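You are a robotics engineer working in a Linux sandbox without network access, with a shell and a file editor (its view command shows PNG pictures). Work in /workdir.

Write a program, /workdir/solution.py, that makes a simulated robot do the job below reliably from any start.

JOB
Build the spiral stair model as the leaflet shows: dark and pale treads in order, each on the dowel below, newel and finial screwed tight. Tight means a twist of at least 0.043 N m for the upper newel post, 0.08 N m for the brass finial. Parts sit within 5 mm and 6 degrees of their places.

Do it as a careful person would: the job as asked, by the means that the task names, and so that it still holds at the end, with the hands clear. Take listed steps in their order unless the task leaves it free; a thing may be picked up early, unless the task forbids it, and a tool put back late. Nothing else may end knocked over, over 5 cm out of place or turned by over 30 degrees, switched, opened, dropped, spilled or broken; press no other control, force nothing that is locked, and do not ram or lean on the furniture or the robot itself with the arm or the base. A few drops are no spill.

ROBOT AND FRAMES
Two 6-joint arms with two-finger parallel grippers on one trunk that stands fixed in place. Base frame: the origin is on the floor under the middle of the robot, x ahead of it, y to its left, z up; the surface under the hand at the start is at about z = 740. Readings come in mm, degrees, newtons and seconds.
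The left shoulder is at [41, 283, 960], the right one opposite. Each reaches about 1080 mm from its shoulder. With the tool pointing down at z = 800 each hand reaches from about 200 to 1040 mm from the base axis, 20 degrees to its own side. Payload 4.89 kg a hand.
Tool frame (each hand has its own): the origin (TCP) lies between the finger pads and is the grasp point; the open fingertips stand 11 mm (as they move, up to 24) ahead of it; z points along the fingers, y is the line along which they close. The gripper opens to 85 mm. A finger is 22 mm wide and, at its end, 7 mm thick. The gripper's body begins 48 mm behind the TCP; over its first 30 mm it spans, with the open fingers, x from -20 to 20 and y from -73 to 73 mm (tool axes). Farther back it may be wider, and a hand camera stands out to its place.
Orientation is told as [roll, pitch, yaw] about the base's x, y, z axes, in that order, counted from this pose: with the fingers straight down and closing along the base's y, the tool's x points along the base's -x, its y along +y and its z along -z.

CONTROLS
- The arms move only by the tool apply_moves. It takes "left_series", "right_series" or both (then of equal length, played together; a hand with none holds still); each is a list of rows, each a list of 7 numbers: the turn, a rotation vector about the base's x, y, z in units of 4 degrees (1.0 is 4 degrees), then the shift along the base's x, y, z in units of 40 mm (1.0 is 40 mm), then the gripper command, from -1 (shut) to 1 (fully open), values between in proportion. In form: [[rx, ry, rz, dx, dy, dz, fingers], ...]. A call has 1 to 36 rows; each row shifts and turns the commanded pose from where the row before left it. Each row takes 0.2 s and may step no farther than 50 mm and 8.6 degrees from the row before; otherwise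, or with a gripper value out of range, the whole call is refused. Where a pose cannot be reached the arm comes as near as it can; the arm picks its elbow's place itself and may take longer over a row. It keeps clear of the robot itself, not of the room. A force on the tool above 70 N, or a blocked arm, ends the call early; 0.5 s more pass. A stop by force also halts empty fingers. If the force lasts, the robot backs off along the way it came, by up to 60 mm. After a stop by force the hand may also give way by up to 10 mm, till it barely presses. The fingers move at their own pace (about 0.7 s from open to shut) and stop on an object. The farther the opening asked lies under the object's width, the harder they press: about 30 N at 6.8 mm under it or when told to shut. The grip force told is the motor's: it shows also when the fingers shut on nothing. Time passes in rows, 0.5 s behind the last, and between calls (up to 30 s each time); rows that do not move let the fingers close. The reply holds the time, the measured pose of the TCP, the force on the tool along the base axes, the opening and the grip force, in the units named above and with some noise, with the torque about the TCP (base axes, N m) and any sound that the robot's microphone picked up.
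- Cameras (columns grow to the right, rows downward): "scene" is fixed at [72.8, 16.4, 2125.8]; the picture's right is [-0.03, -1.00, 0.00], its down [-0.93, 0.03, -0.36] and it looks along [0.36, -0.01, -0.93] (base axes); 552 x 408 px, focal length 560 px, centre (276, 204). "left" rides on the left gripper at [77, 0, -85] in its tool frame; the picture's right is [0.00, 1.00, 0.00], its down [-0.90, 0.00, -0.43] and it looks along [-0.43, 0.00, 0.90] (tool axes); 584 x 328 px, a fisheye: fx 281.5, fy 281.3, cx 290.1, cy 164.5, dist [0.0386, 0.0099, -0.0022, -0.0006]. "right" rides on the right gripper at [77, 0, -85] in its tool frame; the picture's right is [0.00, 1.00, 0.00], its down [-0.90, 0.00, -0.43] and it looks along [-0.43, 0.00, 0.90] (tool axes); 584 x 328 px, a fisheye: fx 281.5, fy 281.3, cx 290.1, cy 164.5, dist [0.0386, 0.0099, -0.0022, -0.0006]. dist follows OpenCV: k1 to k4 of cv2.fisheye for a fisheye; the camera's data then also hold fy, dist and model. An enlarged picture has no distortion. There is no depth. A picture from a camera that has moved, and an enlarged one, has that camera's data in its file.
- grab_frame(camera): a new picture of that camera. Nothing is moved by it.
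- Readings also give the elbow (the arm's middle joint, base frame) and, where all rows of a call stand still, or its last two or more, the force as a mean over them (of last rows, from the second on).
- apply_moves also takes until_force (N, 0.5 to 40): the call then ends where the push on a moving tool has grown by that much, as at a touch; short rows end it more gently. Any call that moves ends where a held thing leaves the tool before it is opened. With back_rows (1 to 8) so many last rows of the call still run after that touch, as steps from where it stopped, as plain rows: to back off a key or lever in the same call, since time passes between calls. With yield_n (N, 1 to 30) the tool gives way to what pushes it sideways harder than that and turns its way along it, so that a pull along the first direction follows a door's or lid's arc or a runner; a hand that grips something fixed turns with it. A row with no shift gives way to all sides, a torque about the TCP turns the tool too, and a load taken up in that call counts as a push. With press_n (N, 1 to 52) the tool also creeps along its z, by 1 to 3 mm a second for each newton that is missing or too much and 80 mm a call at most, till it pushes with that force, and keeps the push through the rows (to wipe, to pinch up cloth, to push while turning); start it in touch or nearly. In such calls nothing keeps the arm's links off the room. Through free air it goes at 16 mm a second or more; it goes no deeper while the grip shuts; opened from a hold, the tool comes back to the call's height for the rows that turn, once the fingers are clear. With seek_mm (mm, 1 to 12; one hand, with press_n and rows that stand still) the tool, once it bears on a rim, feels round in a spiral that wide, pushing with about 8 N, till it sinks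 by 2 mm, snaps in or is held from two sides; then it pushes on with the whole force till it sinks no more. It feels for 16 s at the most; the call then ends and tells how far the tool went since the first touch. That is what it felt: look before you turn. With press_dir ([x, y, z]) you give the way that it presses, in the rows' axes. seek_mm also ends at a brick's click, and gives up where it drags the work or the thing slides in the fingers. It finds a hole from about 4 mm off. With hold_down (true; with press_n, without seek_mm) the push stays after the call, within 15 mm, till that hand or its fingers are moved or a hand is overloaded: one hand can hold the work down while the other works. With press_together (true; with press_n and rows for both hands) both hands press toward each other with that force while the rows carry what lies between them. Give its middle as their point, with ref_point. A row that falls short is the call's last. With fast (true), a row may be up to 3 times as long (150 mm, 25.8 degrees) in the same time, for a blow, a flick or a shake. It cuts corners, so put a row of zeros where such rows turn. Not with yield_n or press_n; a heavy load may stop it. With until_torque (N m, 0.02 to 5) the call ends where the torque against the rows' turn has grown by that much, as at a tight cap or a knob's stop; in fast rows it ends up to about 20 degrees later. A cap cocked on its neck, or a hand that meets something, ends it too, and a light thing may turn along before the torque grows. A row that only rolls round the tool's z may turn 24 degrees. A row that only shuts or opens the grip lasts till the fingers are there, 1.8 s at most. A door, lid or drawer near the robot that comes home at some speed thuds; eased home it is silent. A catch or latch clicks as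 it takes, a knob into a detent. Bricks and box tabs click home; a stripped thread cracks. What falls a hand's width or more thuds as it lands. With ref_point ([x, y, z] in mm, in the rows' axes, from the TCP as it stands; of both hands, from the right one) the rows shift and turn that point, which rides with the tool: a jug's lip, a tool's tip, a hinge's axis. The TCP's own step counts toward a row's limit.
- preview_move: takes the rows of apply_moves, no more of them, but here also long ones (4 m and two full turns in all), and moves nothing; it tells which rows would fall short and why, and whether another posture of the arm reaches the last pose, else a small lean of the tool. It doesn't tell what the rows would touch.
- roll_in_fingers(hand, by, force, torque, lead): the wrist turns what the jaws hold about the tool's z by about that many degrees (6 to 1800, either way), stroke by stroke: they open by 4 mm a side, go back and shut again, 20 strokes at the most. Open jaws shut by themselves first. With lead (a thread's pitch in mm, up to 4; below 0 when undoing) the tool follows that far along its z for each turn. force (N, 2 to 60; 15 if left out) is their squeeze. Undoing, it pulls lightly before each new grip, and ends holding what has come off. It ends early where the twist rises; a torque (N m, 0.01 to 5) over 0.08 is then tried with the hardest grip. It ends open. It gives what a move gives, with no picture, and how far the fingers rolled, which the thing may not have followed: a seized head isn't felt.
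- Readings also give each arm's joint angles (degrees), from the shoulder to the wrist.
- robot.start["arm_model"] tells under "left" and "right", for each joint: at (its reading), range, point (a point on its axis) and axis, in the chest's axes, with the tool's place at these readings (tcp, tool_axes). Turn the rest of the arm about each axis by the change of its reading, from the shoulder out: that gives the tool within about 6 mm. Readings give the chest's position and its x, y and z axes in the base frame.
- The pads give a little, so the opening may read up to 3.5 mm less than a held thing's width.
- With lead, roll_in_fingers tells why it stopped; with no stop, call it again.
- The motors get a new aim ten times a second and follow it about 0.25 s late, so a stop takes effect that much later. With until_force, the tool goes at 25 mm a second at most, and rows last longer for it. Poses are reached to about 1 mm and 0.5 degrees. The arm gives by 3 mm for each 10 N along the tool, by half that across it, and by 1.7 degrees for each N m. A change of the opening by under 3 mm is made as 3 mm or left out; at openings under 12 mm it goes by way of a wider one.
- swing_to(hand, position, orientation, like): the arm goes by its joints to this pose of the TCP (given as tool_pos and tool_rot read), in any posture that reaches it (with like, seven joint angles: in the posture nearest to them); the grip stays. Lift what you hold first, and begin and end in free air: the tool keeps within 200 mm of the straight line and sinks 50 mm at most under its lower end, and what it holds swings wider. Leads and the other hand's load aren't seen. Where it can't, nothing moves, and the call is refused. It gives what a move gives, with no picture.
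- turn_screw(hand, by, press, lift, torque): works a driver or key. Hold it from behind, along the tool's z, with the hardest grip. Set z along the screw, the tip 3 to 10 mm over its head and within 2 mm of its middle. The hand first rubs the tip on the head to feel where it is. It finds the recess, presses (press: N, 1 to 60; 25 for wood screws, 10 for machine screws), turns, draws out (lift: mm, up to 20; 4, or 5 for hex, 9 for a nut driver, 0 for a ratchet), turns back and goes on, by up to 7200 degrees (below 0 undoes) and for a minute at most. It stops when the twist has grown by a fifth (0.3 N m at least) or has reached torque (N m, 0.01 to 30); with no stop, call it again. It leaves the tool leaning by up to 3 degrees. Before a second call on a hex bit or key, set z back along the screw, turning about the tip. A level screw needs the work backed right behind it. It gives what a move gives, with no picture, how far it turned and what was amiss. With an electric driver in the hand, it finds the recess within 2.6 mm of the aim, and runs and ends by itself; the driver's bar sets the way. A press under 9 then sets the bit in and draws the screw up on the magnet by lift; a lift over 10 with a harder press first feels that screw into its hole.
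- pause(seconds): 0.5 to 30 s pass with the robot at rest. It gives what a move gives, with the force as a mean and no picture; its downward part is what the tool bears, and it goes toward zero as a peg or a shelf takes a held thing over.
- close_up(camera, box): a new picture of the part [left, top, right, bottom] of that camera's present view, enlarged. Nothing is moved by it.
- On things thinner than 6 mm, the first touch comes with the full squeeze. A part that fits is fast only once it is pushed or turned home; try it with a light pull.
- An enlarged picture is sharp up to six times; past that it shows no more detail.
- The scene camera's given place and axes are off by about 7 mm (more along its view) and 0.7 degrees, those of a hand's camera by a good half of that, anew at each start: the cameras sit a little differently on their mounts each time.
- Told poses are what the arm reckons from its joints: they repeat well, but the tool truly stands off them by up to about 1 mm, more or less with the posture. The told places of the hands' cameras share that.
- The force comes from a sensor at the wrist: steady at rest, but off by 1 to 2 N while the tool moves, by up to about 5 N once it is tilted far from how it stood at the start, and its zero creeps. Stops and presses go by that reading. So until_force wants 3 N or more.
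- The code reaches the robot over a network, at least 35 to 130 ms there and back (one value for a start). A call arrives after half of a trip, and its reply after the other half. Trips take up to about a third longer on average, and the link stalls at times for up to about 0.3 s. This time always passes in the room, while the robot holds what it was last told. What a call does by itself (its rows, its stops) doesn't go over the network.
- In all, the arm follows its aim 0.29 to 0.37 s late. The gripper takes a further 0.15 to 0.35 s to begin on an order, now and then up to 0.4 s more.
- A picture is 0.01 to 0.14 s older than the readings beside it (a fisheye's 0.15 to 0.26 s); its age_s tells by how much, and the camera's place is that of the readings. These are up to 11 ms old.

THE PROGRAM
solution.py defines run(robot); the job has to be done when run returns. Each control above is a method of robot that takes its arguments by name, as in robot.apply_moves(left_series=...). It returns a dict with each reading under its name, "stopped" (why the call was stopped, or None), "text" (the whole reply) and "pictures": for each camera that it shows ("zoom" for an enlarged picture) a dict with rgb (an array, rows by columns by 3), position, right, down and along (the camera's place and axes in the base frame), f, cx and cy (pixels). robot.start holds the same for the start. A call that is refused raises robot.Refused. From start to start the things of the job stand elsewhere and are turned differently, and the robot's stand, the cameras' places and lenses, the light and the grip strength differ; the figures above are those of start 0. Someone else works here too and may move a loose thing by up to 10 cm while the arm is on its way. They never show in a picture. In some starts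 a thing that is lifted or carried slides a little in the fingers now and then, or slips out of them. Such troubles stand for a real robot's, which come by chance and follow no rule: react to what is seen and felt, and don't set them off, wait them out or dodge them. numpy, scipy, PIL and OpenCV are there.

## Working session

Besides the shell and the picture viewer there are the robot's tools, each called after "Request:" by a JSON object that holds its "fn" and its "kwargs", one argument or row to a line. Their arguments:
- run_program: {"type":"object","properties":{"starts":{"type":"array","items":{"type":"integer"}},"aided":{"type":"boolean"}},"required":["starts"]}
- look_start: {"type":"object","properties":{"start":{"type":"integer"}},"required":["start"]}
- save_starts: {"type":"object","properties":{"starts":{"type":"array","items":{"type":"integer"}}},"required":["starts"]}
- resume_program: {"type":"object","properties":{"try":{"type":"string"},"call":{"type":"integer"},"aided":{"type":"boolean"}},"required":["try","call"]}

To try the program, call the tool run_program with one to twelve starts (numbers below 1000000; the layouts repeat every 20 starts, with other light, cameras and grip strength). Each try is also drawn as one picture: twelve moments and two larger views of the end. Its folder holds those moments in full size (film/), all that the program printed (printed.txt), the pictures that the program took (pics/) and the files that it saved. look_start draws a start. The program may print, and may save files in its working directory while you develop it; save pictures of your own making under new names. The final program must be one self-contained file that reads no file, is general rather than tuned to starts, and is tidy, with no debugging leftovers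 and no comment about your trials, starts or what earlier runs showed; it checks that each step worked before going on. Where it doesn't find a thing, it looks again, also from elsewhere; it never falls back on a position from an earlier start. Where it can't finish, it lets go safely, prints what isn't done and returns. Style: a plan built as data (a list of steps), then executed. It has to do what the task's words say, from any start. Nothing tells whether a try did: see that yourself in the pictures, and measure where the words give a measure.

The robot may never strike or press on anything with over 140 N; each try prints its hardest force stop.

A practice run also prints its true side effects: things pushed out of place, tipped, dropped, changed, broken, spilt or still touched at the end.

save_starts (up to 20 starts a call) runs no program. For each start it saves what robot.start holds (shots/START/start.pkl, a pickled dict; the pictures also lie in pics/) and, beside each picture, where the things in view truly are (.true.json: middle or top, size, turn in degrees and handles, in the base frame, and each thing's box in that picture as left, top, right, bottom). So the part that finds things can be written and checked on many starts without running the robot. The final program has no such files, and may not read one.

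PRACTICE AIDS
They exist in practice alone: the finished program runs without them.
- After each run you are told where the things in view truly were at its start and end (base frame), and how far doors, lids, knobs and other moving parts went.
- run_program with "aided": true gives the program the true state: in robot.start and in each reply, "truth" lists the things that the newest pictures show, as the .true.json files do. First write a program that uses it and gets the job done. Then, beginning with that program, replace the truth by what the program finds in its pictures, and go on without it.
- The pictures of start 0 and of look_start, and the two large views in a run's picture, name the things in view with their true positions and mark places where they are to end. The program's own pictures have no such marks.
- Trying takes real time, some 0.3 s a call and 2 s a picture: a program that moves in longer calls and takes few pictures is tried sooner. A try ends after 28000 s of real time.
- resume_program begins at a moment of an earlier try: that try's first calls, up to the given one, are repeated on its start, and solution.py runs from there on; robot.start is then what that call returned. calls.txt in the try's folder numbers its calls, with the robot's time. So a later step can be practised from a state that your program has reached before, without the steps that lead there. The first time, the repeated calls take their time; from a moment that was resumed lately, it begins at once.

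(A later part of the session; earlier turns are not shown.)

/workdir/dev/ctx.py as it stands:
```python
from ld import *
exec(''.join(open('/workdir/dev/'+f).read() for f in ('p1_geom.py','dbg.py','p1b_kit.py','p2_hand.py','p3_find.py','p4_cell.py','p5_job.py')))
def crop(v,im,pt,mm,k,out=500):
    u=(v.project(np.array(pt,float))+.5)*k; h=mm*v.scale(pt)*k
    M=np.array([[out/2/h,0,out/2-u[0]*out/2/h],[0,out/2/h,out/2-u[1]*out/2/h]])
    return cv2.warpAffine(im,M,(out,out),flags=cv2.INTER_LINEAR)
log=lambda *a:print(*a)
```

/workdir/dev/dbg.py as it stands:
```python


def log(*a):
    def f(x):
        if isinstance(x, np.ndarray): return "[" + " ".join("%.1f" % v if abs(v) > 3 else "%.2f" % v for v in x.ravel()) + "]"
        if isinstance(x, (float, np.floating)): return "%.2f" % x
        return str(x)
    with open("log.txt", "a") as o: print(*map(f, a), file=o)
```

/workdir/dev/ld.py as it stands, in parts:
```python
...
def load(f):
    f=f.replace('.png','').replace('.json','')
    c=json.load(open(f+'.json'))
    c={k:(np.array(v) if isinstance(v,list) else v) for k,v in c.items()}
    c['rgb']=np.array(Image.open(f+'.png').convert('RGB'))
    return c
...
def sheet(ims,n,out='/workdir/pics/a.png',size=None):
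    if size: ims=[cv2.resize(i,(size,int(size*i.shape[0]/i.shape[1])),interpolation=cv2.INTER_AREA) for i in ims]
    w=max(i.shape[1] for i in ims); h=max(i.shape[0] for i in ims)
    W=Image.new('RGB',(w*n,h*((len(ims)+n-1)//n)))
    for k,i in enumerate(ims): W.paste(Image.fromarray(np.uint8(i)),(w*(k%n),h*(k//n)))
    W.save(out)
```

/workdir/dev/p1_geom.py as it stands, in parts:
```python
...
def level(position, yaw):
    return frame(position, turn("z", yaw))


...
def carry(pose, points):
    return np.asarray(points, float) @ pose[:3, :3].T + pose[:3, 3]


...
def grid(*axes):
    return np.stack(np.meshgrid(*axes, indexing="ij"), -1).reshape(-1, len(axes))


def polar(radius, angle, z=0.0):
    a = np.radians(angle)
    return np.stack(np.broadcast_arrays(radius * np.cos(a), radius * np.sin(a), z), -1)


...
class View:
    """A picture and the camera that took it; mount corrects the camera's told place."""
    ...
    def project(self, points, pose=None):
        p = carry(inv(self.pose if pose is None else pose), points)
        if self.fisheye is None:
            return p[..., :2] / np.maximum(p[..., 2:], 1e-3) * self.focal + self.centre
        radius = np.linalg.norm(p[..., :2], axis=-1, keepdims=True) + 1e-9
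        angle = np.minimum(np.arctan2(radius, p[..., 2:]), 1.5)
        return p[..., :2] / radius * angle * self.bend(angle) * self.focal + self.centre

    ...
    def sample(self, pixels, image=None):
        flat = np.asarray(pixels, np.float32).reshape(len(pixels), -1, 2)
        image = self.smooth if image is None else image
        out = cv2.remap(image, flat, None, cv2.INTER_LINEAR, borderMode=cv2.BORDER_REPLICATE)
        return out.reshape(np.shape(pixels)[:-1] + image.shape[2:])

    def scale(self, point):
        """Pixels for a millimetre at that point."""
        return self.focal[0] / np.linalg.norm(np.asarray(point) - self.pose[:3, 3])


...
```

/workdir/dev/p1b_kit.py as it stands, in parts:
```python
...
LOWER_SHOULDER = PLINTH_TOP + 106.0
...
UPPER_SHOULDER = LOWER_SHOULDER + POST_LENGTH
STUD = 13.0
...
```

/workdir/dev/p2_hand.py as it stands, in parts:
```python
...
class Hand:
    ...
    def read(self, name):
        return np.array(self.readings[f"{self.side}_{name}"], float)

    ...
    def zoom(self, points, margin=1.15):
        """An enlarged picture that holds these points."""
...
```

Request:
{"fn": "run_program", "kwargs": {
  "starts": [100,101,102,103,104,105,106,107,108,109]
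}}

```text
start 100: the program ran to its end; ended at 1326 s after 646 calls; force stops 0; side effects: none; picture: runs/020_start100/film.png
truly, at the start (base frame, mm): stair model plinth middle [652.0, 3.0, 810.0], turned -88.0 degrees; dark stair tread middle [585.0, 314.0, 751.0], turned 118.0 degrees; pale stair tread middle [476.0, -60.0, 751.0], turned 68.0 degrees; pale stair tread middle [702.0, -232.0, 751.0], turned 172.0 degrees; pale stair tread middle [427.0, 89.0, 751.0], turned 103.0 degrees; dark stair tread middle [607.0, -360.0, 751.0], turned -90.0 degrees; pale stair tread middle [699.0, 357.0, 751.0], turned 130.0 degrees; pale stair tread middle [726.0, -329.0, 751.0], turned 38.0 degrees; pale stair tread middle [918.0, -62.0, 751.0], turned -115.0 degrees; dark stair tread middle [597.0, -227.0, 751.0], turned -101.0 degrees; pale stair tread middle [880.0, -248.0, 751.0], turned 132.0 degrees; pale stair tread middle [558.0, 168.0, 751.0], turned 21.0 degrees; pale stair tread middle [426.0, -213.0, 751.0], turned -42.0 degrees; stair landing middle [815.0, 113.0, 769.0], turned -91.0 degrees; brass collar middle [710.0, -143.0, 746.0], turned -166.0 degrees; upper newel post middle [820.0, -150.0, 807.0], turned -90.0 degrees
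truly, at the end (base frame, mm): stair model plinth middle [652.0, 3.0, 810.0], turned -88.0 degrees; dark stair tread middle [658.0, -34.0, 838.0], turned -81.0 degrees; pale stair tread middle [618.0, -14.0, 791.0], turned -154.0 degrees; pale stair tread middle [642.0, -33.0, 823.0], turned -105.0 degrees; pale stair tread middle [672.0, -29.0, 855.0], turned -58.0 degrees; dark stair tread middle [607.0, -360.0, 751.0], turned -90.0 degrees; pale stair tread middle [699.0, 357.0, 751.0], turned 130.0 degrees; pale stair tread middle [726.0, -329.0, 751.0], turned 38.0 degrees; pale stair tread middle [918.0, -62.0, 751.0], turned -115.0 degrees; dark stair tread middle [614.0, 2.0, 775.0], turned -178.0 degrees; pale stair tread middle [880.0, -248.0, 751.0], turned 132.0 degrees; pale stair tread middle [628.0, -26.0, 807.0], turned -130.0 degrees; pale stair tread middle [426.0, -213.0, 751.0], turned -42.0 degrees; stair landing middle [815.0, 113.0, 769.0], turned -91.0 degrees; brass collar middle [710.0, -143.0, 746.0], turned -166.0 degrees; upper newel post middle [819.0, -149.0, 807.0], turned -96.0 degrees
the left hand has no clear way; looking again
the right hand was stopped on its way; looking again
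the left hand has no clear way; looking again
the newel is not where it was; looking again
the post part does not go on the newel; looking again
the newel is not where it was; looking again
the newel is not where it was; looking again
gave up at 6

start 101: the program crashed; ended at 110 s after 50 calls; force stops 0; side effects: none; picture: runs/020_start101/film.png
truly, at the start (base frame, mm): stair model plinth middle [609.0, -2.0, 810.0], turned -97.0 degrees; dark stair tread middle [624.0, 308.0, 751.0], turned -180.0 degrees; pale stair tread middle [404.0, -113.0, 751.0], turned -84.0 degrees; pale stair tread middle [711.0, -343.0, 751.0], turned -88.0 degrees; pale stair tread middle [758.0, 278.0, 751.0], turned -87.0 degrees; dark stair tread middle [582.0, -237.0, 751.0], turned 67.0 degrees; pale stair tread middle [520.0, 182.0, 751.0], turned 156.0 degrees; pale stair tread middle [798.0, -45.0, 751.0], turned -17.0 degrees; pale stair tread middle [645.0, 180.0, 751.0], turned 113.0 degrees; dark stair tread middle [389.0, -295.0, 751.0], turned -93.0 degrees; pale stair tread middle [673.0, -185.0, 751.0], turned -77.0 degrees; pale stair tread middle [364.0, 400.0, 751.0], turned -118.0 degrees; pale stair tread middle [865.0, -157.0, 751.0], turned -41.0 degrees; stair landing middle [776.0, 81.0, 769.0], turned -82.0 degrees; brass collar middle [788.0, -392.0, 746.0], turned -38.0 degrees; upper newel post middle [770.0, -150.0, 807.0], turned -90.0 degrees
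truly, at the end (base frame, mm): stair model plinth middle [540.0, 2.0, 810.0], turned -100.0 degrees; dark stair tread middle [624.0, 308.0, 751.0], turned -180.0 degrees; pale stair tread middle [404.0, -113.0, 751.0], turned -84.0 degrees; pale stair tread middle [711.0, -343.0, 751.0], turned -88.0 degrees; pale stair tread middle [758.0, 278.0, 751.0], turned -87.0 degrees; dark stair tread middle [582.0, -237.0, 751.0], turned 67.0 degrees; pale stair tread middle [520.0, 182.0, 751.0], turned 156.0 degrees; pale stair tread middle [798.0, -45.0, 751.0], turned -17.0 degrees; pale stair tread middle [645.0, 180.0, 751.0], turned 113.0 degrees; dark stair tread middle [389.0, -295.0, 751.0], turned -93.0 degrees; pale stair tread middle [673.0, -185.0, 751.0], turned -77.0 degrees; pale stair tread middle [364.0, 400.0, 751.0], turned -118.0 degrees; pale stair tread middle [865.0, -157.0, 751.0], turned -41.0 degrees; stair landing middle [776.0, 81.0, 769.0], turned -82.0 degrees; brass collar middle [788.0, -392.0, 746.0], turned -38.0 degrees; upper newel post middle [770.0, -150.0, 807.0], turned -90.0 degrees
Traceback (most recent call last):
  File "solution.py", line 1480, in run
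    job.prepare(SURVEY); save(job, 0)
    ~~~~~~~~~~~^^^^^^^^
  File "solution.py", line 1170, in prepare
    self.measure_plinth()
    ~~~~~~~~~~~~~~~~~~~^^
  File "solution.py", line 1046, in measure_plinth
    raise Trouble("the plinth is not where it was")
<run_path>.Trouble: the plinth is not where it was

start 102: the program ran to its end; ended at 1658 s after 794 calls; force stops 0; side effects: none; picture: runs/020_start102/film.png
truly, at the start (base frame, mm): stair model plinth middle [559.0, 102.0, 810.0], turned -85.0 degrees; dark stair tread middle [578.0, 459.0, 751.0], turned 171.0 degrees; pale stair tread middle [415.0, 293.0, 751.0], turned -152.0 degrees; pale stair tread middle [615.0, -83.0, 751.0], turned -90.0 degrees; pale stair tread middle [717.0, 478.0, 751.0], turned 6.0 degrees; dark stair tread middle [455.0, -314.0, 751.0], turned 106.0 degrees; pale stair tread middle [550.0, 266.0, 751.0], turned 161.0 degrees; pale stair tread middle [771.0, -306.0, 751.0], turned -59.0 degrees; pale stair tread middle [898.0, 64.0, 751.0], turned -122.0 degrees; dark stair tread middle [444.0, -69.0, 751.0], turned 3.0 degrees; pale stair tread middle [865.0, -183.0, 751.0], turned -80.0 degrees; pale stair tread middle [434.0, 426.0, 751.0], turned -87.0 degrees; pale stair tread middle [663.0, -273.0, 751.0], turned -77.0 degrees; stair landing middle [746.0, 193.0, 769.0], turned 68.0 degrees; brass collar middle [693.0, -39.0, 746.0], turned -155.0 degrees; upper newel post middle [770.0, -50.0, 807.0], turned -90.0 degrees
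truly, at the end (base frame, mm): stair model plinth middle [559.0, 102.0, 810.0], turned -85.0 degrees; dark stair tread middle [567.0, 65.0, 839.0], turned -78.0 degrees; pale stair tread middle [551.0, 65.0, 823.0], turned -102.0 degrees; pale stair tread middle [537.0, 71.0, 807.0], turned -126.0 degrees; pale stair tread middle [588.0, 127.0, 918.0], turned 41.0 degrees; dark stair tread middle [595.0, 113.0, 902.0], turned 17.0 degrees; pale stair tread middle [526.0, 84.0, 791.0], turned -151.0 degrees; pale stair tread middle [560.0, 140.0, 950.0], turned 88.0 degrees; pale stair tread middle [581.0, 71.0, 855.0], turned -54.0 degrees; dark stair tread middle [521.0, 99.0, 775.0], turned -176.0 degrees; pale stair tread middle [576.0, 136.0, 934.0], turned 64.0 degrees; pale stair tread middle [592.0, 83.0, 871.0], turned -30.0 degrees; pale stair tread middle [597.0, 98.0, 886.0], turned -7.0 degrees; stair landing middle [530.0, 145.0, 983.0], turned 112.0 degrees; brass collar middle [559.0, 102.0, 978.0], turned -157.0 degrees; upper newel post middle [559.0, 102.0, 934.0], turned -90.0 degrees
the right hand has no clear way; looking again
the finial part is not where it was; looking again
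the plinth is not where it was; looking again
the plinth is not where it was; looking again
the plinth is not where it was; looking again
gave up at 15

start 103: the program ran to its end; ended at 2197 s after 1123 calls; force stops 0; side effects: none; picture: runs/020_start103/film.png
truly, at the start (base frame, mm): stair model plinth middle [607.0, -3.0, 810.0], turned -92.0 degrees; dark stair tread middle [373.0, 227.0, 751.0], turned 60.0 degrees; pale stair tread middle [424.0, 111.0, 751.0], turned 1.0 degrees; pale stair tread middle [639.0, -200.0, 751.0], turned -81.0 degrees; pale stair tread middle [683.0, 208.0, 751.0], turned 74.0 degrees; dark stair tread middle [332.0, -284.0, 751.0], turned 83.0 degrees; pale stair tread middle [732.0, 376.0, 751.0], turned 153.0 degrees; pale stair tread middle [666.0, -365.0, 751.0], turned 168.0 degrees; pale stair tread middle [573.0, 202.0, 751.0], turned 93.0 degrees; dark stair tread middle [430.0, -27.0, 751.0], turned -8.0 degrees; pale stair tread middle [857.0, -60.0, 751.0], turned 176.0 degrees; pale stair tread middle [441.0, 365.0, 751.0], turned -21.0 degrees; pale stair tread middle [498.0, -411.0, 751.0], turned 100.0 degrees; stair landing middle [768.0, 137.0, 769.0], turned 84.0 degrees; brass collar middle [809.0, -258.0, 746.0], turned -4.0 degrees; upper newel post middle [770.0, -150.0, 807.0], turned -90.0 degrees
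truly, at the end (base frame, mm): stair model plinth middle [607.0, -3.0, 810.0], turned -92.0 degrees; dark stair tread middle [608.0, -41.0, 839.0], turned -87.0 degrees; pale stair tread middle [593.0, -39.0, 823.0], turned -111.0 degrees; pale stair tread middle [571.0, -17.0, 791.0], turned -159.0 degrees; pale stair tread middle [624.0, -37.0, 855.0], turned -64.0 degrees; dark stair tread middle [645.0, 2.0, 902.0], turned 7.0 degrees; pale stair tread middle [639.0, 16.0, 918.0], turned 31.0 degrees; pale stair tread middle [636.0, -28.0, 871.0], turned -40.0 degrees; pale stair tread middle [580.0, -30.0, 807.0], turned -134.0 degrees; dark stair tread middle [569.0, -1.0, 775.0], turned 177.0 degrees; pale stair tread middle [629.0, 28.0, 934.0], turned 55.0 degrees; pale stair tread middle [643.0, -14.0, 886.0], turned -16.0 degrees; pale stair tread middle [614.0, 34.0, 950.0], turned 79.0 degrees; stair landing middle [585.0, 44.0, 983.0], turned 102.0 degrees; brass collar middle [607.0, -3.0, 978.0], turned -6.0 degrees; upper newel post middle [607.0, -3.0, 934.0], turned -90.0 degrees
the newel is not where it was; looking again
the newel is not where it was; looking again
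the newel is not where it was; looking again
the left hand has no clear way; looking again
the right hand has no clear way; looking again
the finial part is not where it was; looking again
the plinth is not where it was; looking again
the plinth is not where it was; looking again
the plinth is not where it was; looking again
gave up at 15

start 104: the program ran to its end; ended at 899 s after 467 calls; force stops 0; side effects: none; picture: runs/020_start104/film.png
truly, at the start (base frame, mm): stair model plinth middle [632.0, -61.0, 810.0], turned -87.0 degrees; dark stair tread middle [420.0, 145.0, 751.0], turned -7.0 degrees; pale stair tread middle [546.0, 143.0, 751.0], turned 61.0 degrees; pale stair tread middle [632.0, -272.0, 751.0], turned 76.0 degrees; pale stair tread middle [727.0, 177.0, 751.0], turned 87.0 degrees; dark stair tread middle [472.0, -321.0, 751.0], turned -18.0 degrees; pale stair tread middle [801.0, 311.0, 751.0], turned -54.0 degrees; pale stair tread middle [655.0, -411.0, 751.0], turned -88.0 degrees; pale stair tread middle [654.0, 169.0, 751.0], turned 95.0 degrees; dark stair tread middle [820.0, -96.0, 751.0], turned 6.0 degrees; pale stair tread middle [723.0, -276.0, 751.0], turned -99.0 degrees; pale stair tread middle [546.0, 251.0, 751.0], turned -176.0 degrees; pale stair tread middle [871.0, -253.0, 751.0], turned -170.0 degrees; stair landing middle [822.0, 86.0, 769.0], turned 84.0 degrees; brass collar middle [706.0, -501.0, 746.0], turned -105.0 degrees; upper newel post middle [820.0, -200.0, 807.0], turned -90.0 degrees
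truly, at the end (base frame, mm): stair model plinth middle [632.0, -61.0, 810.0], turned -87.0 degrees; dark stair tread middle [594.0, -63.0, 775.0], turned -177.0 degrees; pale stair tread middle [609.0, -91.0, 807.0], turned -128.0 degrees; pale stair tread middle [599.0, -79.0, 791.0], turned -152.0 degrees; pale stair tread middle [727.0, 177.0, 751.0], turned 87.0 degrees; dark stair tread middle [472.0, -321.0, 751.0], turned -18.0 degrees; pale stair tread middle [801.0, 311.0, 751.0], turned -54.0 degrees; pale stair tread middle [655.0, -411.0, 751.0], turned -88.0 degrees; pale stair tread middle [623.0, -98.0, 823.0], turned -104.0 degrees; dark stair tread middle [639.0, -99.0, 838.0], turned -79.0 degrees; pale stair tread middle [654.0, -93.0, 855.0], turned -55.0 degrees; pale stair tread middle [546.0, 251.0, 751.0], turned -176.0 degrees; pale stair tread middle [871.0, -253.0, 751.0], turned -170.0 degrees; stair landing middle [822.0, 86.0, 769.0], turned 84.0 degrees; brass collar middle [706.0, -501.0, 746.0], turned -105.0 degrees; upper newel post middle [889.0, -187.0, 757.0], turned -83.0 degrees
the left hand has no clear way; looking again
the newel is not where it was; looking again
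the post part does not go on the newel; looking again
the post is not in its stand; looking again
the post is not in its stand; looking again
gave up at 6

start 105: the program ran to its end; ended at 798 s after 362 calls; force stops 0; side effects: none; picture: runs/020_start105/film.png
truly, at the start (base frame, mm): stair model plinth middle [657.0, -45.0, 810.0], turned -89.0 degrees; dark stair tread middle [631.0, 318.0, 751.0], turned 86.0 degrees; pale stair tread middle [443.0, 44.0, 751.0], turned -52.0 degrees; pale stair tread middle [896.0, -273.0, 751.0], turned -32.0 degrees; pale stair tread middle [753.0, 140.0, 751.0], turned 81.0 degrees; dark stair tread middle [750.0, -319.0, 751.0], turned 140.0 degrees; pale stair tread middle [712.0, 300.0, 751.0], turned 66.0 degrees; pale stair tread middle [765.0, -455.0, 751.0], turned 2.0 degrees; pale stair tread middle [657.0, 138.0, 751.0], turned 121.0 degrees; dark stair tread middle [531.0, -207.0, 751.0], turned -17.0 degrees; pale stair tread middle [591.0, -331.0, 751.0], turned -9.0 degrees; pale stair tread middle [447.0, 284.0, 751.0], turned -138.0 degrees; pale stair tread middle [832.0, -93.0, 751.0], turned -179.0 degrees; stair landing middle [825.0, 178.0, 769.0], turned 91.0 degrees; brass collar middle [725.0, -228.0, 746.0], turned 166.0 degrees; upper newel post middle [820.0, -200.0, 807.0], turned -90.0 degrees
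truly, at the end (base frame, mm): stair model plinth middle [657.0, -45.0, 810.0], turned -89.0 degrees; dark stair tread middle [631.0, 318.0, 751.0], turned 86.0 degrees; pale stair tread middle [443.0, 44.0, 751.0], turned -52.0 degrees; pale stair tread middle [896.0, -273.0, 751.0], turned -32.0 degrees; pale stair tread middle [744.0, 150.0, 751.0], turned 81.0 degrees; dark stair tread middle [750.0, -319.0, 751.0], turned 140.0 degrees; pale stair tread middle [712.0, 300.0, 751.0], turned 66.0 degrees; pale stair tread middle [765.0, -455.0, 751.0], turned 2.0 degrees; pale stair tread middle [622.0, -61.0, 792.0], turned -155.0 degrees; dark stair tread middle [619.0, -45.0, 775.0], turned -179.0 degrees; pale stair tread middle [591.0, -331.0, 751.0], turned -9.0 degrees; pale stair tread middle [447.0, 284.0, 751.0], turned -138.0 degrees; pale stair tread middle [632.0, -74.0, 807.0], turned -131.0 degrees; stair landing middle [825.0, 178.0, 769.0], turned 91.0 degrees; brass collar middle [725.0, -228.0, 746.0], turned 166.0 degrees; upper newel post middle [820.0, -200.0, 807.0], turned -90.0 degrees
the newel is not where it was; looking again
the newel is not where it was; looking again
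the newel is not where it was; looking again
the newel is not where it was; looking again
gave up at 3

start 106: the program ran to its end; ended at 932 s after 472 calls; force stops 0; side effects: none; picture: runs/020_start106/film.png
truly, at the start (base frame, mm): stair model plinth middle [651.0, 101.0, 810.0], turned -93.0 degrees; dark stair tread middle [665.0, 428.0, 751.0], turned -100.0 degrees; pale stair tread middle [665.0, 292.0, 751.0], turned -163.0 degrees; pale stair tread middle [660.0, -81.0, 751.0], turned -92.0 degrees; pale stair tread middle [874.0, 67.0, 751.0], turned 1.0 degrees; dark stair tread middle [811.0, -254.0, 751.0], turned 144.0 degrees; pale stair tread middle [767.0, 505.0, 751.0], turned -135.0 degrees; pale stair tread middle [487.0, -5.0, 751.0], turned 87.0 degrees; pale stair tread middle [439.0, 240.0, 751.0], turned -72.0 degrees; dark stair tread middle [587.0, -98.0, 751.0], turned -91.0 degrees; pale stair tread middle [941.0, -119.0, 751.0], turned 169.0 degrees; pale stair tread middle [522.0, 431.0, 751.0], turned -152.0 degrees; pale stair tread middle [619.0, -354.0, 751.0], turned 44.0 degrees; stair landing middle [797.0, 306.0, 769.0], turned 91.0 degrees; brass collar middle [716.0, -57.0, 746.0], turned 16.0 degrees; upper newel post middle [820.0, -50.0, 807.0], turned -90.0 degrees
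truly, at the end (base frame, mm): stair model plinth middle [651.0, 101.0, 810.0], turned -93.0 degrees; dark stair tread middle [653.0, 63.0, 839.0], turned -86.0 degrees; pale stair tread middle [624.0, 74.0, 807.0], turned -135.0 degrees; pale stair tread middle [615.0, 87.0, 791.0], turned -159.0 degrees; pale stair tread middle [668.0, 67.0, 855.0], turned -63.0 degrees; dark stair tread middle [811.0, -254.0, 751.0], turned 144.0 degrees; pale stair tread middle [767.0, 505.0, 751.0], turned -135.0 degrees; pale stair tread middle [637.0, 65.0, 823.0], turned -111.0 degrees; pale stair tread middle [439.0, 240.0, 751.0], turned -72.0 degrees; dark stair tread middle [613.0, 103.0, 775.0], turned 176.0 degrees; pale stair tread middle [941.0, -119.0, 751.0], turned 169.0 degrees; pale stair tread middle [522.0, 431.0, 751.0], turned -152.0 degrees; pale stair tread middle [619.0, -354.0, 751.0], turned 44.0 degrees; stair landing middle [797.0, 306.0, 769.0], turned 91.0 degrees; brass collar middle [716.0, -57.0, 746.0], turned 16.0 degrees; upper newel post middle [886.0, -40.0, 757.0], turned -79.0 degrees
the newel is not where it was; looking again
the newel is not where it was; looking again
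the newel is not where it was; looking again
the newel is not where it was; looking again
gave up at 6

start 107: the program ran to its end; ended at 1090 s after 542 calls; force stops 0; side effects: none; picture: runs/020_start107/film.png
truly, at the start (base frame, mm): stair model plinth middle [750.0, -108.0, 810.0], turned 6.0 degrees; dark stair tread middle [692.0, 259.0, 751.0], turned 74.0 degrees; pale stair tread middle [558.0, 47.0, 751.0], turned 174.0 degrees; pale stair tread middle [493.0, -397.0, 751.0], turned -80.0 degrees; pale stair tread middle [784.0, 89.0, 751.0], turned 92.0 degrees; dark stair tread middle [574.0, -347.0, 751.0], turned -85.0 degrees; pale stair tread middle [820.0, 297.0, 751.0], turned -32.0 degrees; pale stair tread middle [1011.0, -449.0, 751.0], turned 149.0 degrees; pale stair tread middle [684.0, 73.0, 751.0], turned -68.0 degrees; dark stair tread middle [580.0, -167.0, 751.0], turned -51.0 degrees; pale stair tread middle [818.0, -386.0, 751.0], turned -97.0 degrees; pale stair tread middle [490.0, 171.0, 751.0], turned -102.0 degrees; pale stair tread middle [726.0, -318.0, 751.0], turned 96.0 degrees; stair landing middle [866.0, 98.0, 769.0], turned 94.0 degrees; brass collar middle [604.0, -557.0, 746.0], turned -171.0 degrees; upper newel post middle [870.0, -250.0, 807.0], turned -90.0 degrees
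truly, at the end (base frame, mm): stair model plinth middle [750.0, -108.0, 810.0], turned 6.0 degrees; dark stair tread middle [692.0, 259.0, 751.0], turned 74.0 degrees; pale stair tread middle [560.0, 46.0, 751.0], turned 175.0 degrees; pale stair tread middle [493.0, -397.0, 751.0], turned -80.0 degrees; pale stair tread middle [781.0, -130.0, 807.0], turned -36.0 degrees; dark stair tread middle [787.0, -99.0, 839.0], turned 13.0 degrees; pale stair tread middle [820.0, 297.0, 751.0], turned -32.0 degrees; pale stair tread middle [1011.0, -449.0, 751.0], turned 149.0 degrees; pale stair tread middle [769.0, -141.0, 792.0], turned -60.0 degrees; dark stair tread middle [754.0, -146.0, 775.0], turned -85.0 degrees; pale stair tread middle [818.0, -386.0, 751.0], turned -97.0 degrees; pale stair tread middle [490.0, 171.0, 751.0], turned -102.0 degrees; pale stair tread middle [787.0, -115.0, 823.0], turned -12.0 degrees; stair landing middle [866.0, 98.0, 769.0], turned 94.0 degrees; brass collar middle [604.0, -557.0, 746.0], turned -171.0 degrees; upper newel post middle [870.0, -250.0, 807.0], turned -90.0 degrees
the right hand has no clear way; looking again
the left hand has no clear way; looking again
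the pale part slipped out; looking again
the pale part does not go on the newel; looking again
the left hand has no clear way; looking again
gave up at 5

start 108: the program ran to its end; ended at 2041 s after 1093 calls; force stops 0; side effects: none; picture: runs/020_start108/film.png
truly, at the start (base frame, mm): stair model plinth middle [552.0, 9.0, 810.0], turned 177.0 degrees; dark stair tread middle [342.0, 290.0, 751.0], turned 93.0 degrees; pale stair tread middle [706.0, 203.0, 751.0], turned 29.0 degrees; pale stair tread middle [851.0, -81.0, 751.0], turned -91.0 degrees; pale stair tread middle [760.0, 350.0, 751.0], turned 88.0 degrees; dark stair tread middle [356.0, -297.0, 751.0], turned 133.0 degrees; pale stair tread middle [696.0, 357.0, 751.0], turned 96.0 degrees; pale stair tread middle [703.0, -258.0, 751.0], turned 99.0 degrees; pale stair tread middle [536.0, 217.0, 751.0], turned 59.0 degrees; dark stair tread middle [478.0, -198.0, 751.0], turned -96.0 degrees; pale stair tread middle [540.0, -367.0, 751.0], turned -129.0 degrees; pale stair tread middle [531.0, 390.0, 751.0], turned -51.0 degrees; pale stair tread middle [871.0, -371.0, 751.0], turned 76.0 degrees; stair landing middle [753.0, -17.0, 769.0], turned -111.0 degrees; brass collar middle [765.0, -271.0, 746.0], turned -144.0 degrees; upper newel post middle [770.0, -150.0, 807.0], turned -90.0 degrees
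truly, at the end (base frame, mm): stair model plinth middle [552.0, 9.0, 810.0], turned 177.0 degrees; dark stair tread middle [514.0, 6.0, 838.0], turned -175.0 degrees; pale stair tread middle [525.0, 35.0, 807.0], turned 136.0 degrees; pale stair tread middle [519.0, -9.0, 854.0], turned -151.0 degrees; pale stair tread middle [543.0, -28.0, 886.0], turned -104.0 degrees; dark stair tread middle [559.0, -29.0, 902.0], turned -80.0 degrees; pale stair tread middle [690.0, 343.0, 758.0], turned 119.0 degrees; pale stair tread middle [516.0, 22.0, 823.0], turned 160.0 degrees; pale stair tread middle [538.0, 44.0, 791.0], turned 112.0 degrees; dark stair tread middle [554.0, 47.0, 775.0], turned 87.0 degrees; pale stair tread middle [529.0, -21.0, 870.0], turned -128.0 degrees; pale stair tread middle [503.0, 406.0, 758.0], turned -72.0 degrees; pale stair tread middle [573.0, -23.0, 919.0], turned -57.0 degrees; stair landing middle [753.0, -17.0, 769.0], turned -111.0 degrees; brass collar middle [765.0, -271.0, 746.0], turned -144.0 degrees; upper newel post middle [552.0, 9.0, 934.0], turned -90.0 degrees
the pale part does not go down to its seat; looking again
the pale part does not go down to its seat; looking again
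no pale part is to be had; looking again
no pale part is to be had; looking again
no pale part is to be had; looking again
no pale part is to be had; looking again
gave up at 11

start 109: the program ran to its end; ended at 1022 s after 512 calls; force stops 0; side effects: none; picture: runs/020_start109/film.png
truly, at the start (base frame, mm): stair model plinth middle [600.0, 8.0, 810.0], turned -87.0 degrees; dark stair tread middle [465.0, 303.0, 751.0], turned 109.0 degrees; pale stair tread middle [609.0, 395.0, 751.0], turned -141.0 degrees; pale stair tread middle [396.0, -32.0, 751.0], turned -70.0 degrees; pale stair tread middle [690.0, 183.0, 751.0], turned 90.0 degrees; dark stair tread middle [488.0, -415.0, 751.0], turned -158.0 degrees; pale stair tread middle [752.0, 364.0, 751.0], turned -132.0 degrees; pale stair tread middle [667.0, -391.0, 751.0], turned 86.0 degrees; pale stair tread middle [615.0, 180.0, 751.0], turned 82.0 degrees; dark stair tread middle [666.0, -189.0, 751.0], turned 69.0 degrees; pale stair tread middle [371.0, 107.0, 751.0], turned 122.0 degrees; pale stair tread middle [621.0, 300.0, 751.0], turned -4.0 degrees; pale stair tread middle [775.0, -327.0, 751.0], turned -12.0 degrees; stair landing middle [762.0, 182.0, 769.0], turned 90.0 degrees; brass collar middle [794.0, 46.0, 746.0], turned 22.0 degrees; upper newel post middle [770.0, -150.0, 807.0], turned -90.0 degrees
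truly, at the end (base frame, mm): stair model plinth middle [600.0, 8.0, 810.0], turned -87.0 degrees; dark stair tread middle [607.0, -29.0, 838.0], turned -79.0 degrees; pale stair tread middle [609.0, 395.0, 751.0], turned -141.0 degrees; pale stair tread middle [591.0, -29.0, 823.0], turned -104.0 degrees; pale stair tread middle [577.0, -22.0, 807.0], turned -128.0 degrees; dark stair tread middle [488.0, -415.0, 751.0], turned -158.0 degrees; pale stair tread middle [752.0, 364.0, 751.0], turned -132.0 degrees; pale stair tread middle [667.0, -391.0, 751.0], turned 86.0 degrees; pale stair tread middle [566.0, -9.0, 791.0], turned -152.0 degrees; dark stair tread middle [562.0, 6.0, 775.0], turned -176.0 degrees; pale stair tread middle [621.0, -23.0, 855.0], turned -56.0 degrees; pale stair tread middle [621.0, 300.0, 751.0], turned -4.0 degrees; pale stair tread middle [775.0, -327.0, 751.0], turned -12.0 degrees; stair landing middle [762.0, 182.0, 769.0], turned 90.0 degrees; brass collar middle [794.0, 46.0, 746.0], turned 22.0 degrees; upper newel post middle [858.0, -157.0, 746.0], turned -137.0 degrees
the newel is not where it was; looking again
the post part does not go on the newel; looking again
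the newel is not where it was; looking again
the post is not in its stand; looking again
gave up at 6
```

```bash
cd /workdir; for d in runs/020*; do echo $d $(grep '== state' $d/log.txt | tail -1); grep -n '!!' $d/log.txt; done
```

```text
runs/020_start100 == state 6 t 845.00 call 399
70:!! TROUBLE the left hand has no clear way t 506.20
76:!! TROUBLE the right hand was stopped on its way t 592.10
81:!! TROUBLE the left hand has no clear way t 696.60
96:!! TROUBLE the newel is not where it was t 873.00
117:!! TROUBLE the post part does not go on the newel t 1041.90
124:!! TROUBLE the newel is not where it was t 1174.70
131:!! TROUBLE the newel is not where it was t 1305.50
runs/020_start101
runs/020_start102 == state 15 t 1386.40 call 655
185:!! TROUBLE the right hand has no clear way t 1170.50
219:!! TROUBLE the finial part is not where it was t 1441.70
222:!! TROUBLE the plinth is not where it was t 1490.90
225:!! TROUBLE the plinth is not where it was t 1570.20
228:!! TROUBLE the plinth is not where it was t 1648.90
runs/020_start103 == state 15 t 1952.90 call 989
14:!! the finial part is not where it was
46:!! TROUBLE the newel is not where it was t 402.00
97:!! TROUBLE the newel is not where it was t 690.40
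104:!! TROUBLE the newel is not where it was t 770.60
150:!! TROUBLE the left hand has no clear way t 1176.80
164:!! TROUBLE the right hand has no clear way t 1300.70
318:!! TROUBLE the finial part is not where it was t 1987.80
321:!! TROUBLE the plinth is not where it was t 2031.10
324:!! TROUBLE the plinth is not where it was t 2109.70
327:!! TROUBLE the plinth is not where it was t 2189.00
runs/020_start104 == state 6 t 530.70 call 255
10:!! TROUBLE the left hand has no clear way t 128.50
69:!! TROUBLE the newel is not where it was t 555.90
91:!! TROUBLE the post part does not go on the newel t 714.50
96:!! TROUBLE the post is not in its stand t 810.00
100:!! TROUBLE the post is not in its stand t 891.80
runs/020_start105 == state 3 t 400.40 call 175
15:!! the finial part is not where it was
46:!! TROUBLE the newel is not where it was t 432.50
54:!! TROUBLE the newel is not where it was t 523.90
60:!! TROUBLE the newel is not where it was t 648.10
67:!! TROUBLE the newel is not where it was t 771.60
runs/020_start106 == state 6 t 535.20 call 273
90:!! TROUBLE the newel is not where it was t 566.80
97:!! TROUBLE the newel is not where it was t 667.70
105:!! TROUBLE the newel is not where it was t 789.30
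112:!! TROUBLE the newel is not where it was t 914.60
runs/020_start107 == state 5 t 693.50 call 354
85:!! TROUBLE the right hand has no clear way t 540.10
108:!! TROUBLE the left hand has no clear way t 717.50
116:!! TROUBLE the pale part slipped out t 796.30
138:!! TROUBLE the pale part does not go on the newel t 944.60
143:!! TROUBLE the left hand has no clear way t 1067.20
runs/020_start108 == state 11 t 1822.60 call 972
250:!! TROUBLE the pale part does not go down to its seat t 1154.70
337:!! TROUBLE the pale part does not go down to its seat t 1473.20
374:!! TROUBLE no pale part is to be had t 1822.60
377:!! TROUBLE no pale part is to be had t 1874.10
381:!! TROUBLE no pale part is to be had t 1953.40
384:!! TROUBLE no pale part is to be had t 2032.30
runs/020_start109 == state 6 t 585.40 call 285
12:!! the finial part is not where it was
88:!! TROUBLE the newel is not where it was t 616.90
109:!! TROUBLE the post part does not go on the newel t 779.20
116:!! TROUBLE the newel is not where it was t 911.60
121:!! TROUBLE the post is not in its stand t 1015.10
```

```bash
cd /workdir
grep -H "^sight" runs/020*/log.txt | awk '{print $NF}' | sort -n | awk '{printf "%s ",$1}' | cut -c1-900; echo; grep -H -B1 "newel is not" runs/020*/log.txt | grep sight | cut -c15-; grep -n -A14 "== state 6" runs/020_start100/log.txt | cut -c1-150;  sed -n 100,117p runs/020_start100/log.txt | cut -c1-150
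```

```text
0.23 0.24 0.24 0.24 0.25 0.27 0.28 0.28 0.29 0.31 0.32 0.33 0.33 0.33 0.34 0.34 0.35 0.35 0.36 0.37 0.37 0.38 0.38 0.39 0.39 0.40 0.41 0.43 0.48 0.50 0.52 0.57 0.62 0.66 0.70 0.70 0.70 0.72 0.75 0.79 0.81 0.81 0.81 0.82 0.82 0.89 0.89 0.90 0.91 0.93 0.95 0.95 0.95 0.96 0.96 0.96 0.96 0.97 0.97 0.97 0.97 0.98 0.98 0.98 0.98 0.98 0.98 0.98 0.98 0.98 0.98 0.98 0.98 0.99 0.99 0.99 0.99 0.99 0.99 0.99 0.99 0.99 0.99 0.99 0.99 0.99 0.99 1.00 1.00 1.00 1.00 1.00 1.00 1.00 1.00 1.00 

100/log.txt-sight [1.11 0.62 -0.02] [-0.19 0.43 0.08] 0.93 newel [0.40 -0.20] 0.24
100/log.txt-sight [0.90 0.43 -0.31] [-0.05 0.36 0.42] 0.76 newel [-0.20 1.72] 0.28
100/log.txt-sight [1.30 0.97 -0.89] [-0.31 0.29 0.24] 0.90 newel [-2.24 1.84] 0.25
103/log.txt-sight [2.56 -0.70 0.83] [0.04 0.90 1.31] 0.81 newel [0.40 -4.3] 0.33
103/log.txt-sight [1.54 -1.35 -2.09] [0.05 0.64 0.00] 0.92 newel [1.00 0.40] 0.33
103/log.txt-sight [2.02 0.76 -1.25] [-0.10 0.60 -0.53] 0.90 newel [-1.04 -1.64] 0.34
104/log.txt-sight [2.69 -0.94 -1.51] [0.40 0.92 0.46] 0.95 newel [0.16 -0.92] 0.29
105/log.txt-sight [-2.22 -0.60 0.77] [-0.01 0.16 -1.03] 0.78 newel [-4.3 -3.6] 0.33
105/log.txt-sight [-1.42 -0.76 -1.31] [-0.04 -0.39 -1.04] 0.84 newel [0.28 2.80] 0.31
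105/log.txt-sight [-2.28 -1.46 0.30] [-0.02 0.03 -1.03] 0.80 newel [0.04 2.08] 0.34
105/log.txt-sight [-2.50 -1.29 1.07] [0.00 0.41 -0.83] 0.80 newel [-4.2 -3.6] 0.35
106/log.txt-sight [2.70 -1.64 -1.72] [0.27 0.98 0.73] 0.91 newel [-3.9 0.76] 0.23
106/log.txt-sight [0.72 -0.60 -0.09] [0.29 0.60 -0.69] 0.90 newel [0.76 -0.08] 0.27
106/log.txt-sight [1.73 0.20 -0.83] [0.06 0.44 -1.06] 0.91 newel [-0.80 -1.40] 0.32
106/log.txt-sight [1.53 -1.34 -0.96] [0.51 0.40 1.71] 0.95 newel [2.08 -0.44] 0.24
109/log.txt-sight [2.24 -1.82 -1.42] [0.36 0.65 -0.49] 0.93 newel [-2.36 2.56] 0.24
109/log.txt-sight [0.46 -3.1 -1.18] [0.93 -0.21 -1.21] 0.92 newel [1.48 -0.56] 0.28
91:== state 6 t 845.00 call 399
92-post [5.0 -1.35 -0.25] 0.04 0.92
93-inspect post [-0.91 -0.03 2.02] 1.98 0.73
94-grip right (0, 0, 0) 12.00
95-sight [1.11 0.62 -0.02] [-0.19 0.43 0.08] 0.93 newel [0.40 -0.20] 0.24
96-!! TROUBLE the newel is not where it was t 873.00
97-stock pa pa pa pa da pa la po br br
98-plinth [653.0 1.68 762.3] -178.34 0.78
99-post [3.1 -1.26 1.14] 0.03 0.90
100-inspect post [-0.64 -0.93 0.97] 2.19 0.76
101-grip right (0, 45, 0) 12.00
102-sight [0.82 -0.11 -1.57] [0.07 0.33 0.40] 0.87 newel [-2.24 0.04] 0.36
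103-   sink 1.58 [-0.93 -0.28 6.4]
104-missed -2.42
105-   sink 1.38 [-0.64 -0.20 6.8]
inspect post [-0.64 -0.93 0.97] 2.19 0.76
grip right (0, 45, 0) 12.00
sight [0.82 -0.11 -1.57] [0.07 0.33 0.40] 0.87 newel [-2.24 0.04] 0.36
   sink 1.58 [-0.93 -0.28 6.4]
missed -2.42
   sink 1.38 [-0.64 -0.20 6.8]
missed -2.62
   sink 1.58 [-0.36 -0.30 5.4]
missed -2.42
   sink 1.58 [-0.49 0.21 5.3]
missed -2.42
   sink 1.38 [-0.90 -0.08 6.6]
missed -2.62
   sink 1.38 [-0.55 -0.14 5.9]
missed -2.62
   sink 1.68 [-0.75 -0.28 6.9]
missed -2.32
!! TROUBLE the post part does not go on the newel t 1041.90
```

```bash
cd /workdir/dev; cat >> ld.py <<'E'
def zooms(run):
    """call number -> picture file, for the close-ups of a run"""
    calls=[(int(l.split()[0]),float(l.split()[1])) for l in open(f'/workdir/runs/{run}/calls.txt') if 'close_up' in l]
    return [(n,t,f) for (n,t),f in zip(calls,sorted(glob.glob(f'/workdir/runs/{run}/pics/*zoom.png'),key=lambda f:int(f.split('/')[-1].split('_')[0])))]
def before(run,t,k=1):
    return [f for n,tt,f in zooms(run) if tt<=t+0.6][-k]
E
cat > t2.py <<'E'
from ctx import *
L=[(100,873),(103,402),(103,690.4),(104,555.9),(105,432.5),(105,523.9),(106,667.7),(109,616.9)]
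ims=[np.uint8(np.clip(load(before(f'020_start{s}',t))['rgb']*1.5,0,255)) for s,t in L]
sheet(ims,4,size=330)
E
python3 t2.py
```

```text
(no output)
```

View /workdir/pics/a.png

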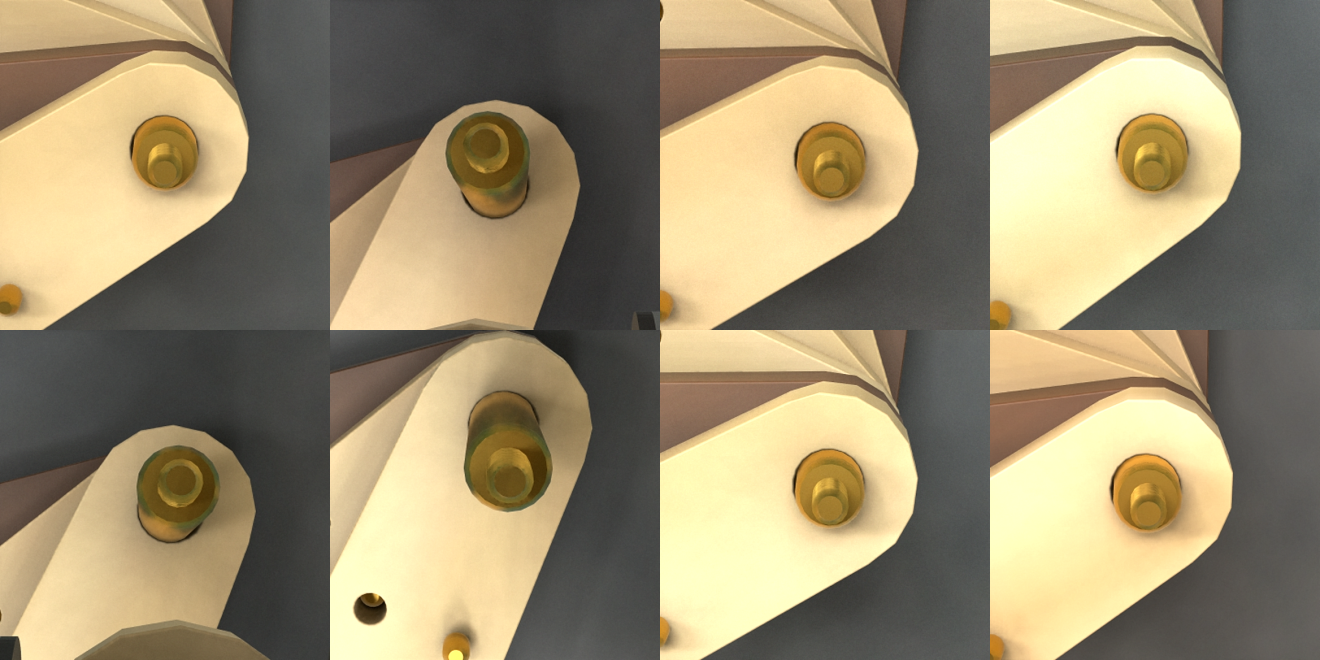

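```bash
cd /workdir/dev; cat > t_newel.py <<'E'
from ctx import *
import os,re
def cases():
    out=[]
    for s in (100,102,103,104,105,106,107,108,109):
        run=f'020_start{s}'; sts={int(f.split('state')[-1][:-4]):pickle.load(open(f,'rb')) for f in glob.glob(f'../runs/{run}/state*.pkl')}
        st=sts[max(sts)]; xy=st['fixtures']['plinth'][:2,3]
        calls=open(f'../runs/{run}/calls.txt').read().split('\n')
        Z=zooms(run); tpost=[float(l.split()[4]) for l in open(f'../runs/{run}/log.txt') if l.startswith('== state 7 ')]
        for (n0,_,_),(n,t,f) in zip(Z,Z[1:]):
            if n==n0+1:
                d=load(f); m=0 if json.load(open(f[:-4]+'.json'))['position'] is None else None
                out.append((s,t,f,st['mounts'],level((*xy,UPPER_SHOULDER if tpost and t>tpost[0] else LOWER_SHOULDER),0)))
        hands=[l.split()[1] for l in re.findall(r'^(grip \w+).*\n(?:stopped.*\n)*sight',open(f'../runs/{run}/log.txt').read(),re.M)]
        k=[i for i,o in enumerate(out) if o[0]==s]
        assert len(hands)==len(k),(s,len(hands),len(k))
        for i,h in zip(k,hands): out[i]=out[i][:3]+(out[i][3][h=='right'],out[i][4],h)
    return out
def fit_newel(view, pose):
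    shifts = grid(np.arange(-5, 5, 0.12), np.arange(-5, 5, 0.12), [0])
    light = np.log(cv2.GaussianBlur(view.rgb, (0, 0), 0.12 * view.scale(pose[:3, 3])) + 15)
    brass = np.clip((light[..., 1] - light[..., 2] - 0.3) / 0.15, 0, 1)
    score = 0
    for radius, z in ((6.0, -1.0), (5.2, 0), (3.0, STUD - 1.2), (2.0, STUD)):
        rims = [carry(pose, polar(radius + by, np.arange(0, 360, 10), z)) for by in (-0.2, 0.2)]
        inner, outer = (view.project(shifts[:, None] + rim) for rim in rims)
        step = np.linalg.norm(view.sample(inner, light) - view.sample(outer, light), axis=2)
        score = score + np.mean(np.tanh(step / 0.25) * view.sample(inner, brass), axis=1) / 4
    b=score.argmax()
    return shifts[b], float(score.max()), score[np.linalg.norm(shifts-shifts[b],axis=1)>1.2].max()
if __name__=='__main__':
  R={}
  for s,t,f,m,pose,h in cases():
    v=View(load(f),m); by,sc,sec=fit_newel(v,pose); R.setdefault((s,h),[]).append((t,by[0],by[1],sc,sec))
  for k,r in R.items():
    r=np.array(r); md=np.median(r[:,1:3],0)
    print(k,' '.join('%.1f/%.0f/%.0f'%(np.linalg.norm(x[1:3]-md),100*x[3],100*x[4]) for x in r))
E
python3 t_newel.py
```

```text
(100, 'right') 0.5/72/43 0.1/87/53 0.3/89/58 0.2/64/50 0.2/66/55 0.1/72/49 0.3/64/51
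(100, 'left') 0.4/80/45 0.0/68/42 0.3/89/55
(102, 'right') 0.2/66/41 0.2/79/53 0.5/71/50 0.5/88/61 0.2/86/48 0.3/81/48 0.4/67/46
(102, 'left') 0.1/80/47 0.2/70/45 0.2/88/56 0.1/88/62 0.4/46/41 0.2/92/60 0.1/90/58 0.4/78/50
(103, 'right') 0.5/70/42 0.4/75/47 0.5/83/52 0.4/67/52 0.4/71/56 0.0/76/53 0.5/67/39 0.4/89/59 0.1/86/50 0.3/84/54 0.1/69/48
(103, 'left') 0.2/69/44 0.1/74/45 0.6/86/54 0.3/87/59 0.2/91/56 0.3/90/55 0.7/76/47
(104, 'left') 0.5/73/42 0.1/79/46 0.1/71/45 0.6/63/42
(104, 'right') 0.7/82/57 0.1/84/59 0.0/64/51 0.4/65/55
(105, 'right') 0.1/69/44 0.1/81/53
(105, 'left') 0.0/77/45 0.2/79/47 0.4/72/44 0.3/73/45 0.0/74/45
(106, 'right') 0.0/71/43 0.3/82/52 0.0/63/50 0.2/67/54 0.2/62/49
(106, 'left') 0.6/75/45 0.1/78/46 0.5/76/48 0.3/85/56 0.0/66/53
(107, 'right') 0.1/88/50 0.4/89/52 0.6/81/48 0.0/75/46 0.2/76/49
(107, 'left') 0.0/59/48
(108, 'right') 0.7/85/52 0.6/86/52 0.3/62/53 0.3/61/44 0.5/92/56 0.5/89/55
(108, 'left') 0.3/84/51 0.3/86/53 0.1/80/48 0.6/62/43 0.1/62/41 0.2/64/41 0.1/75/47
(109, 'right') 0.3/75/42 0.1/84/51 0.5/66/52 0.5/67/55 0.1/72/49
(109, 'left') 0.5/77/45 0.3/77/53 0.0/87/56 0.0/89/60
```

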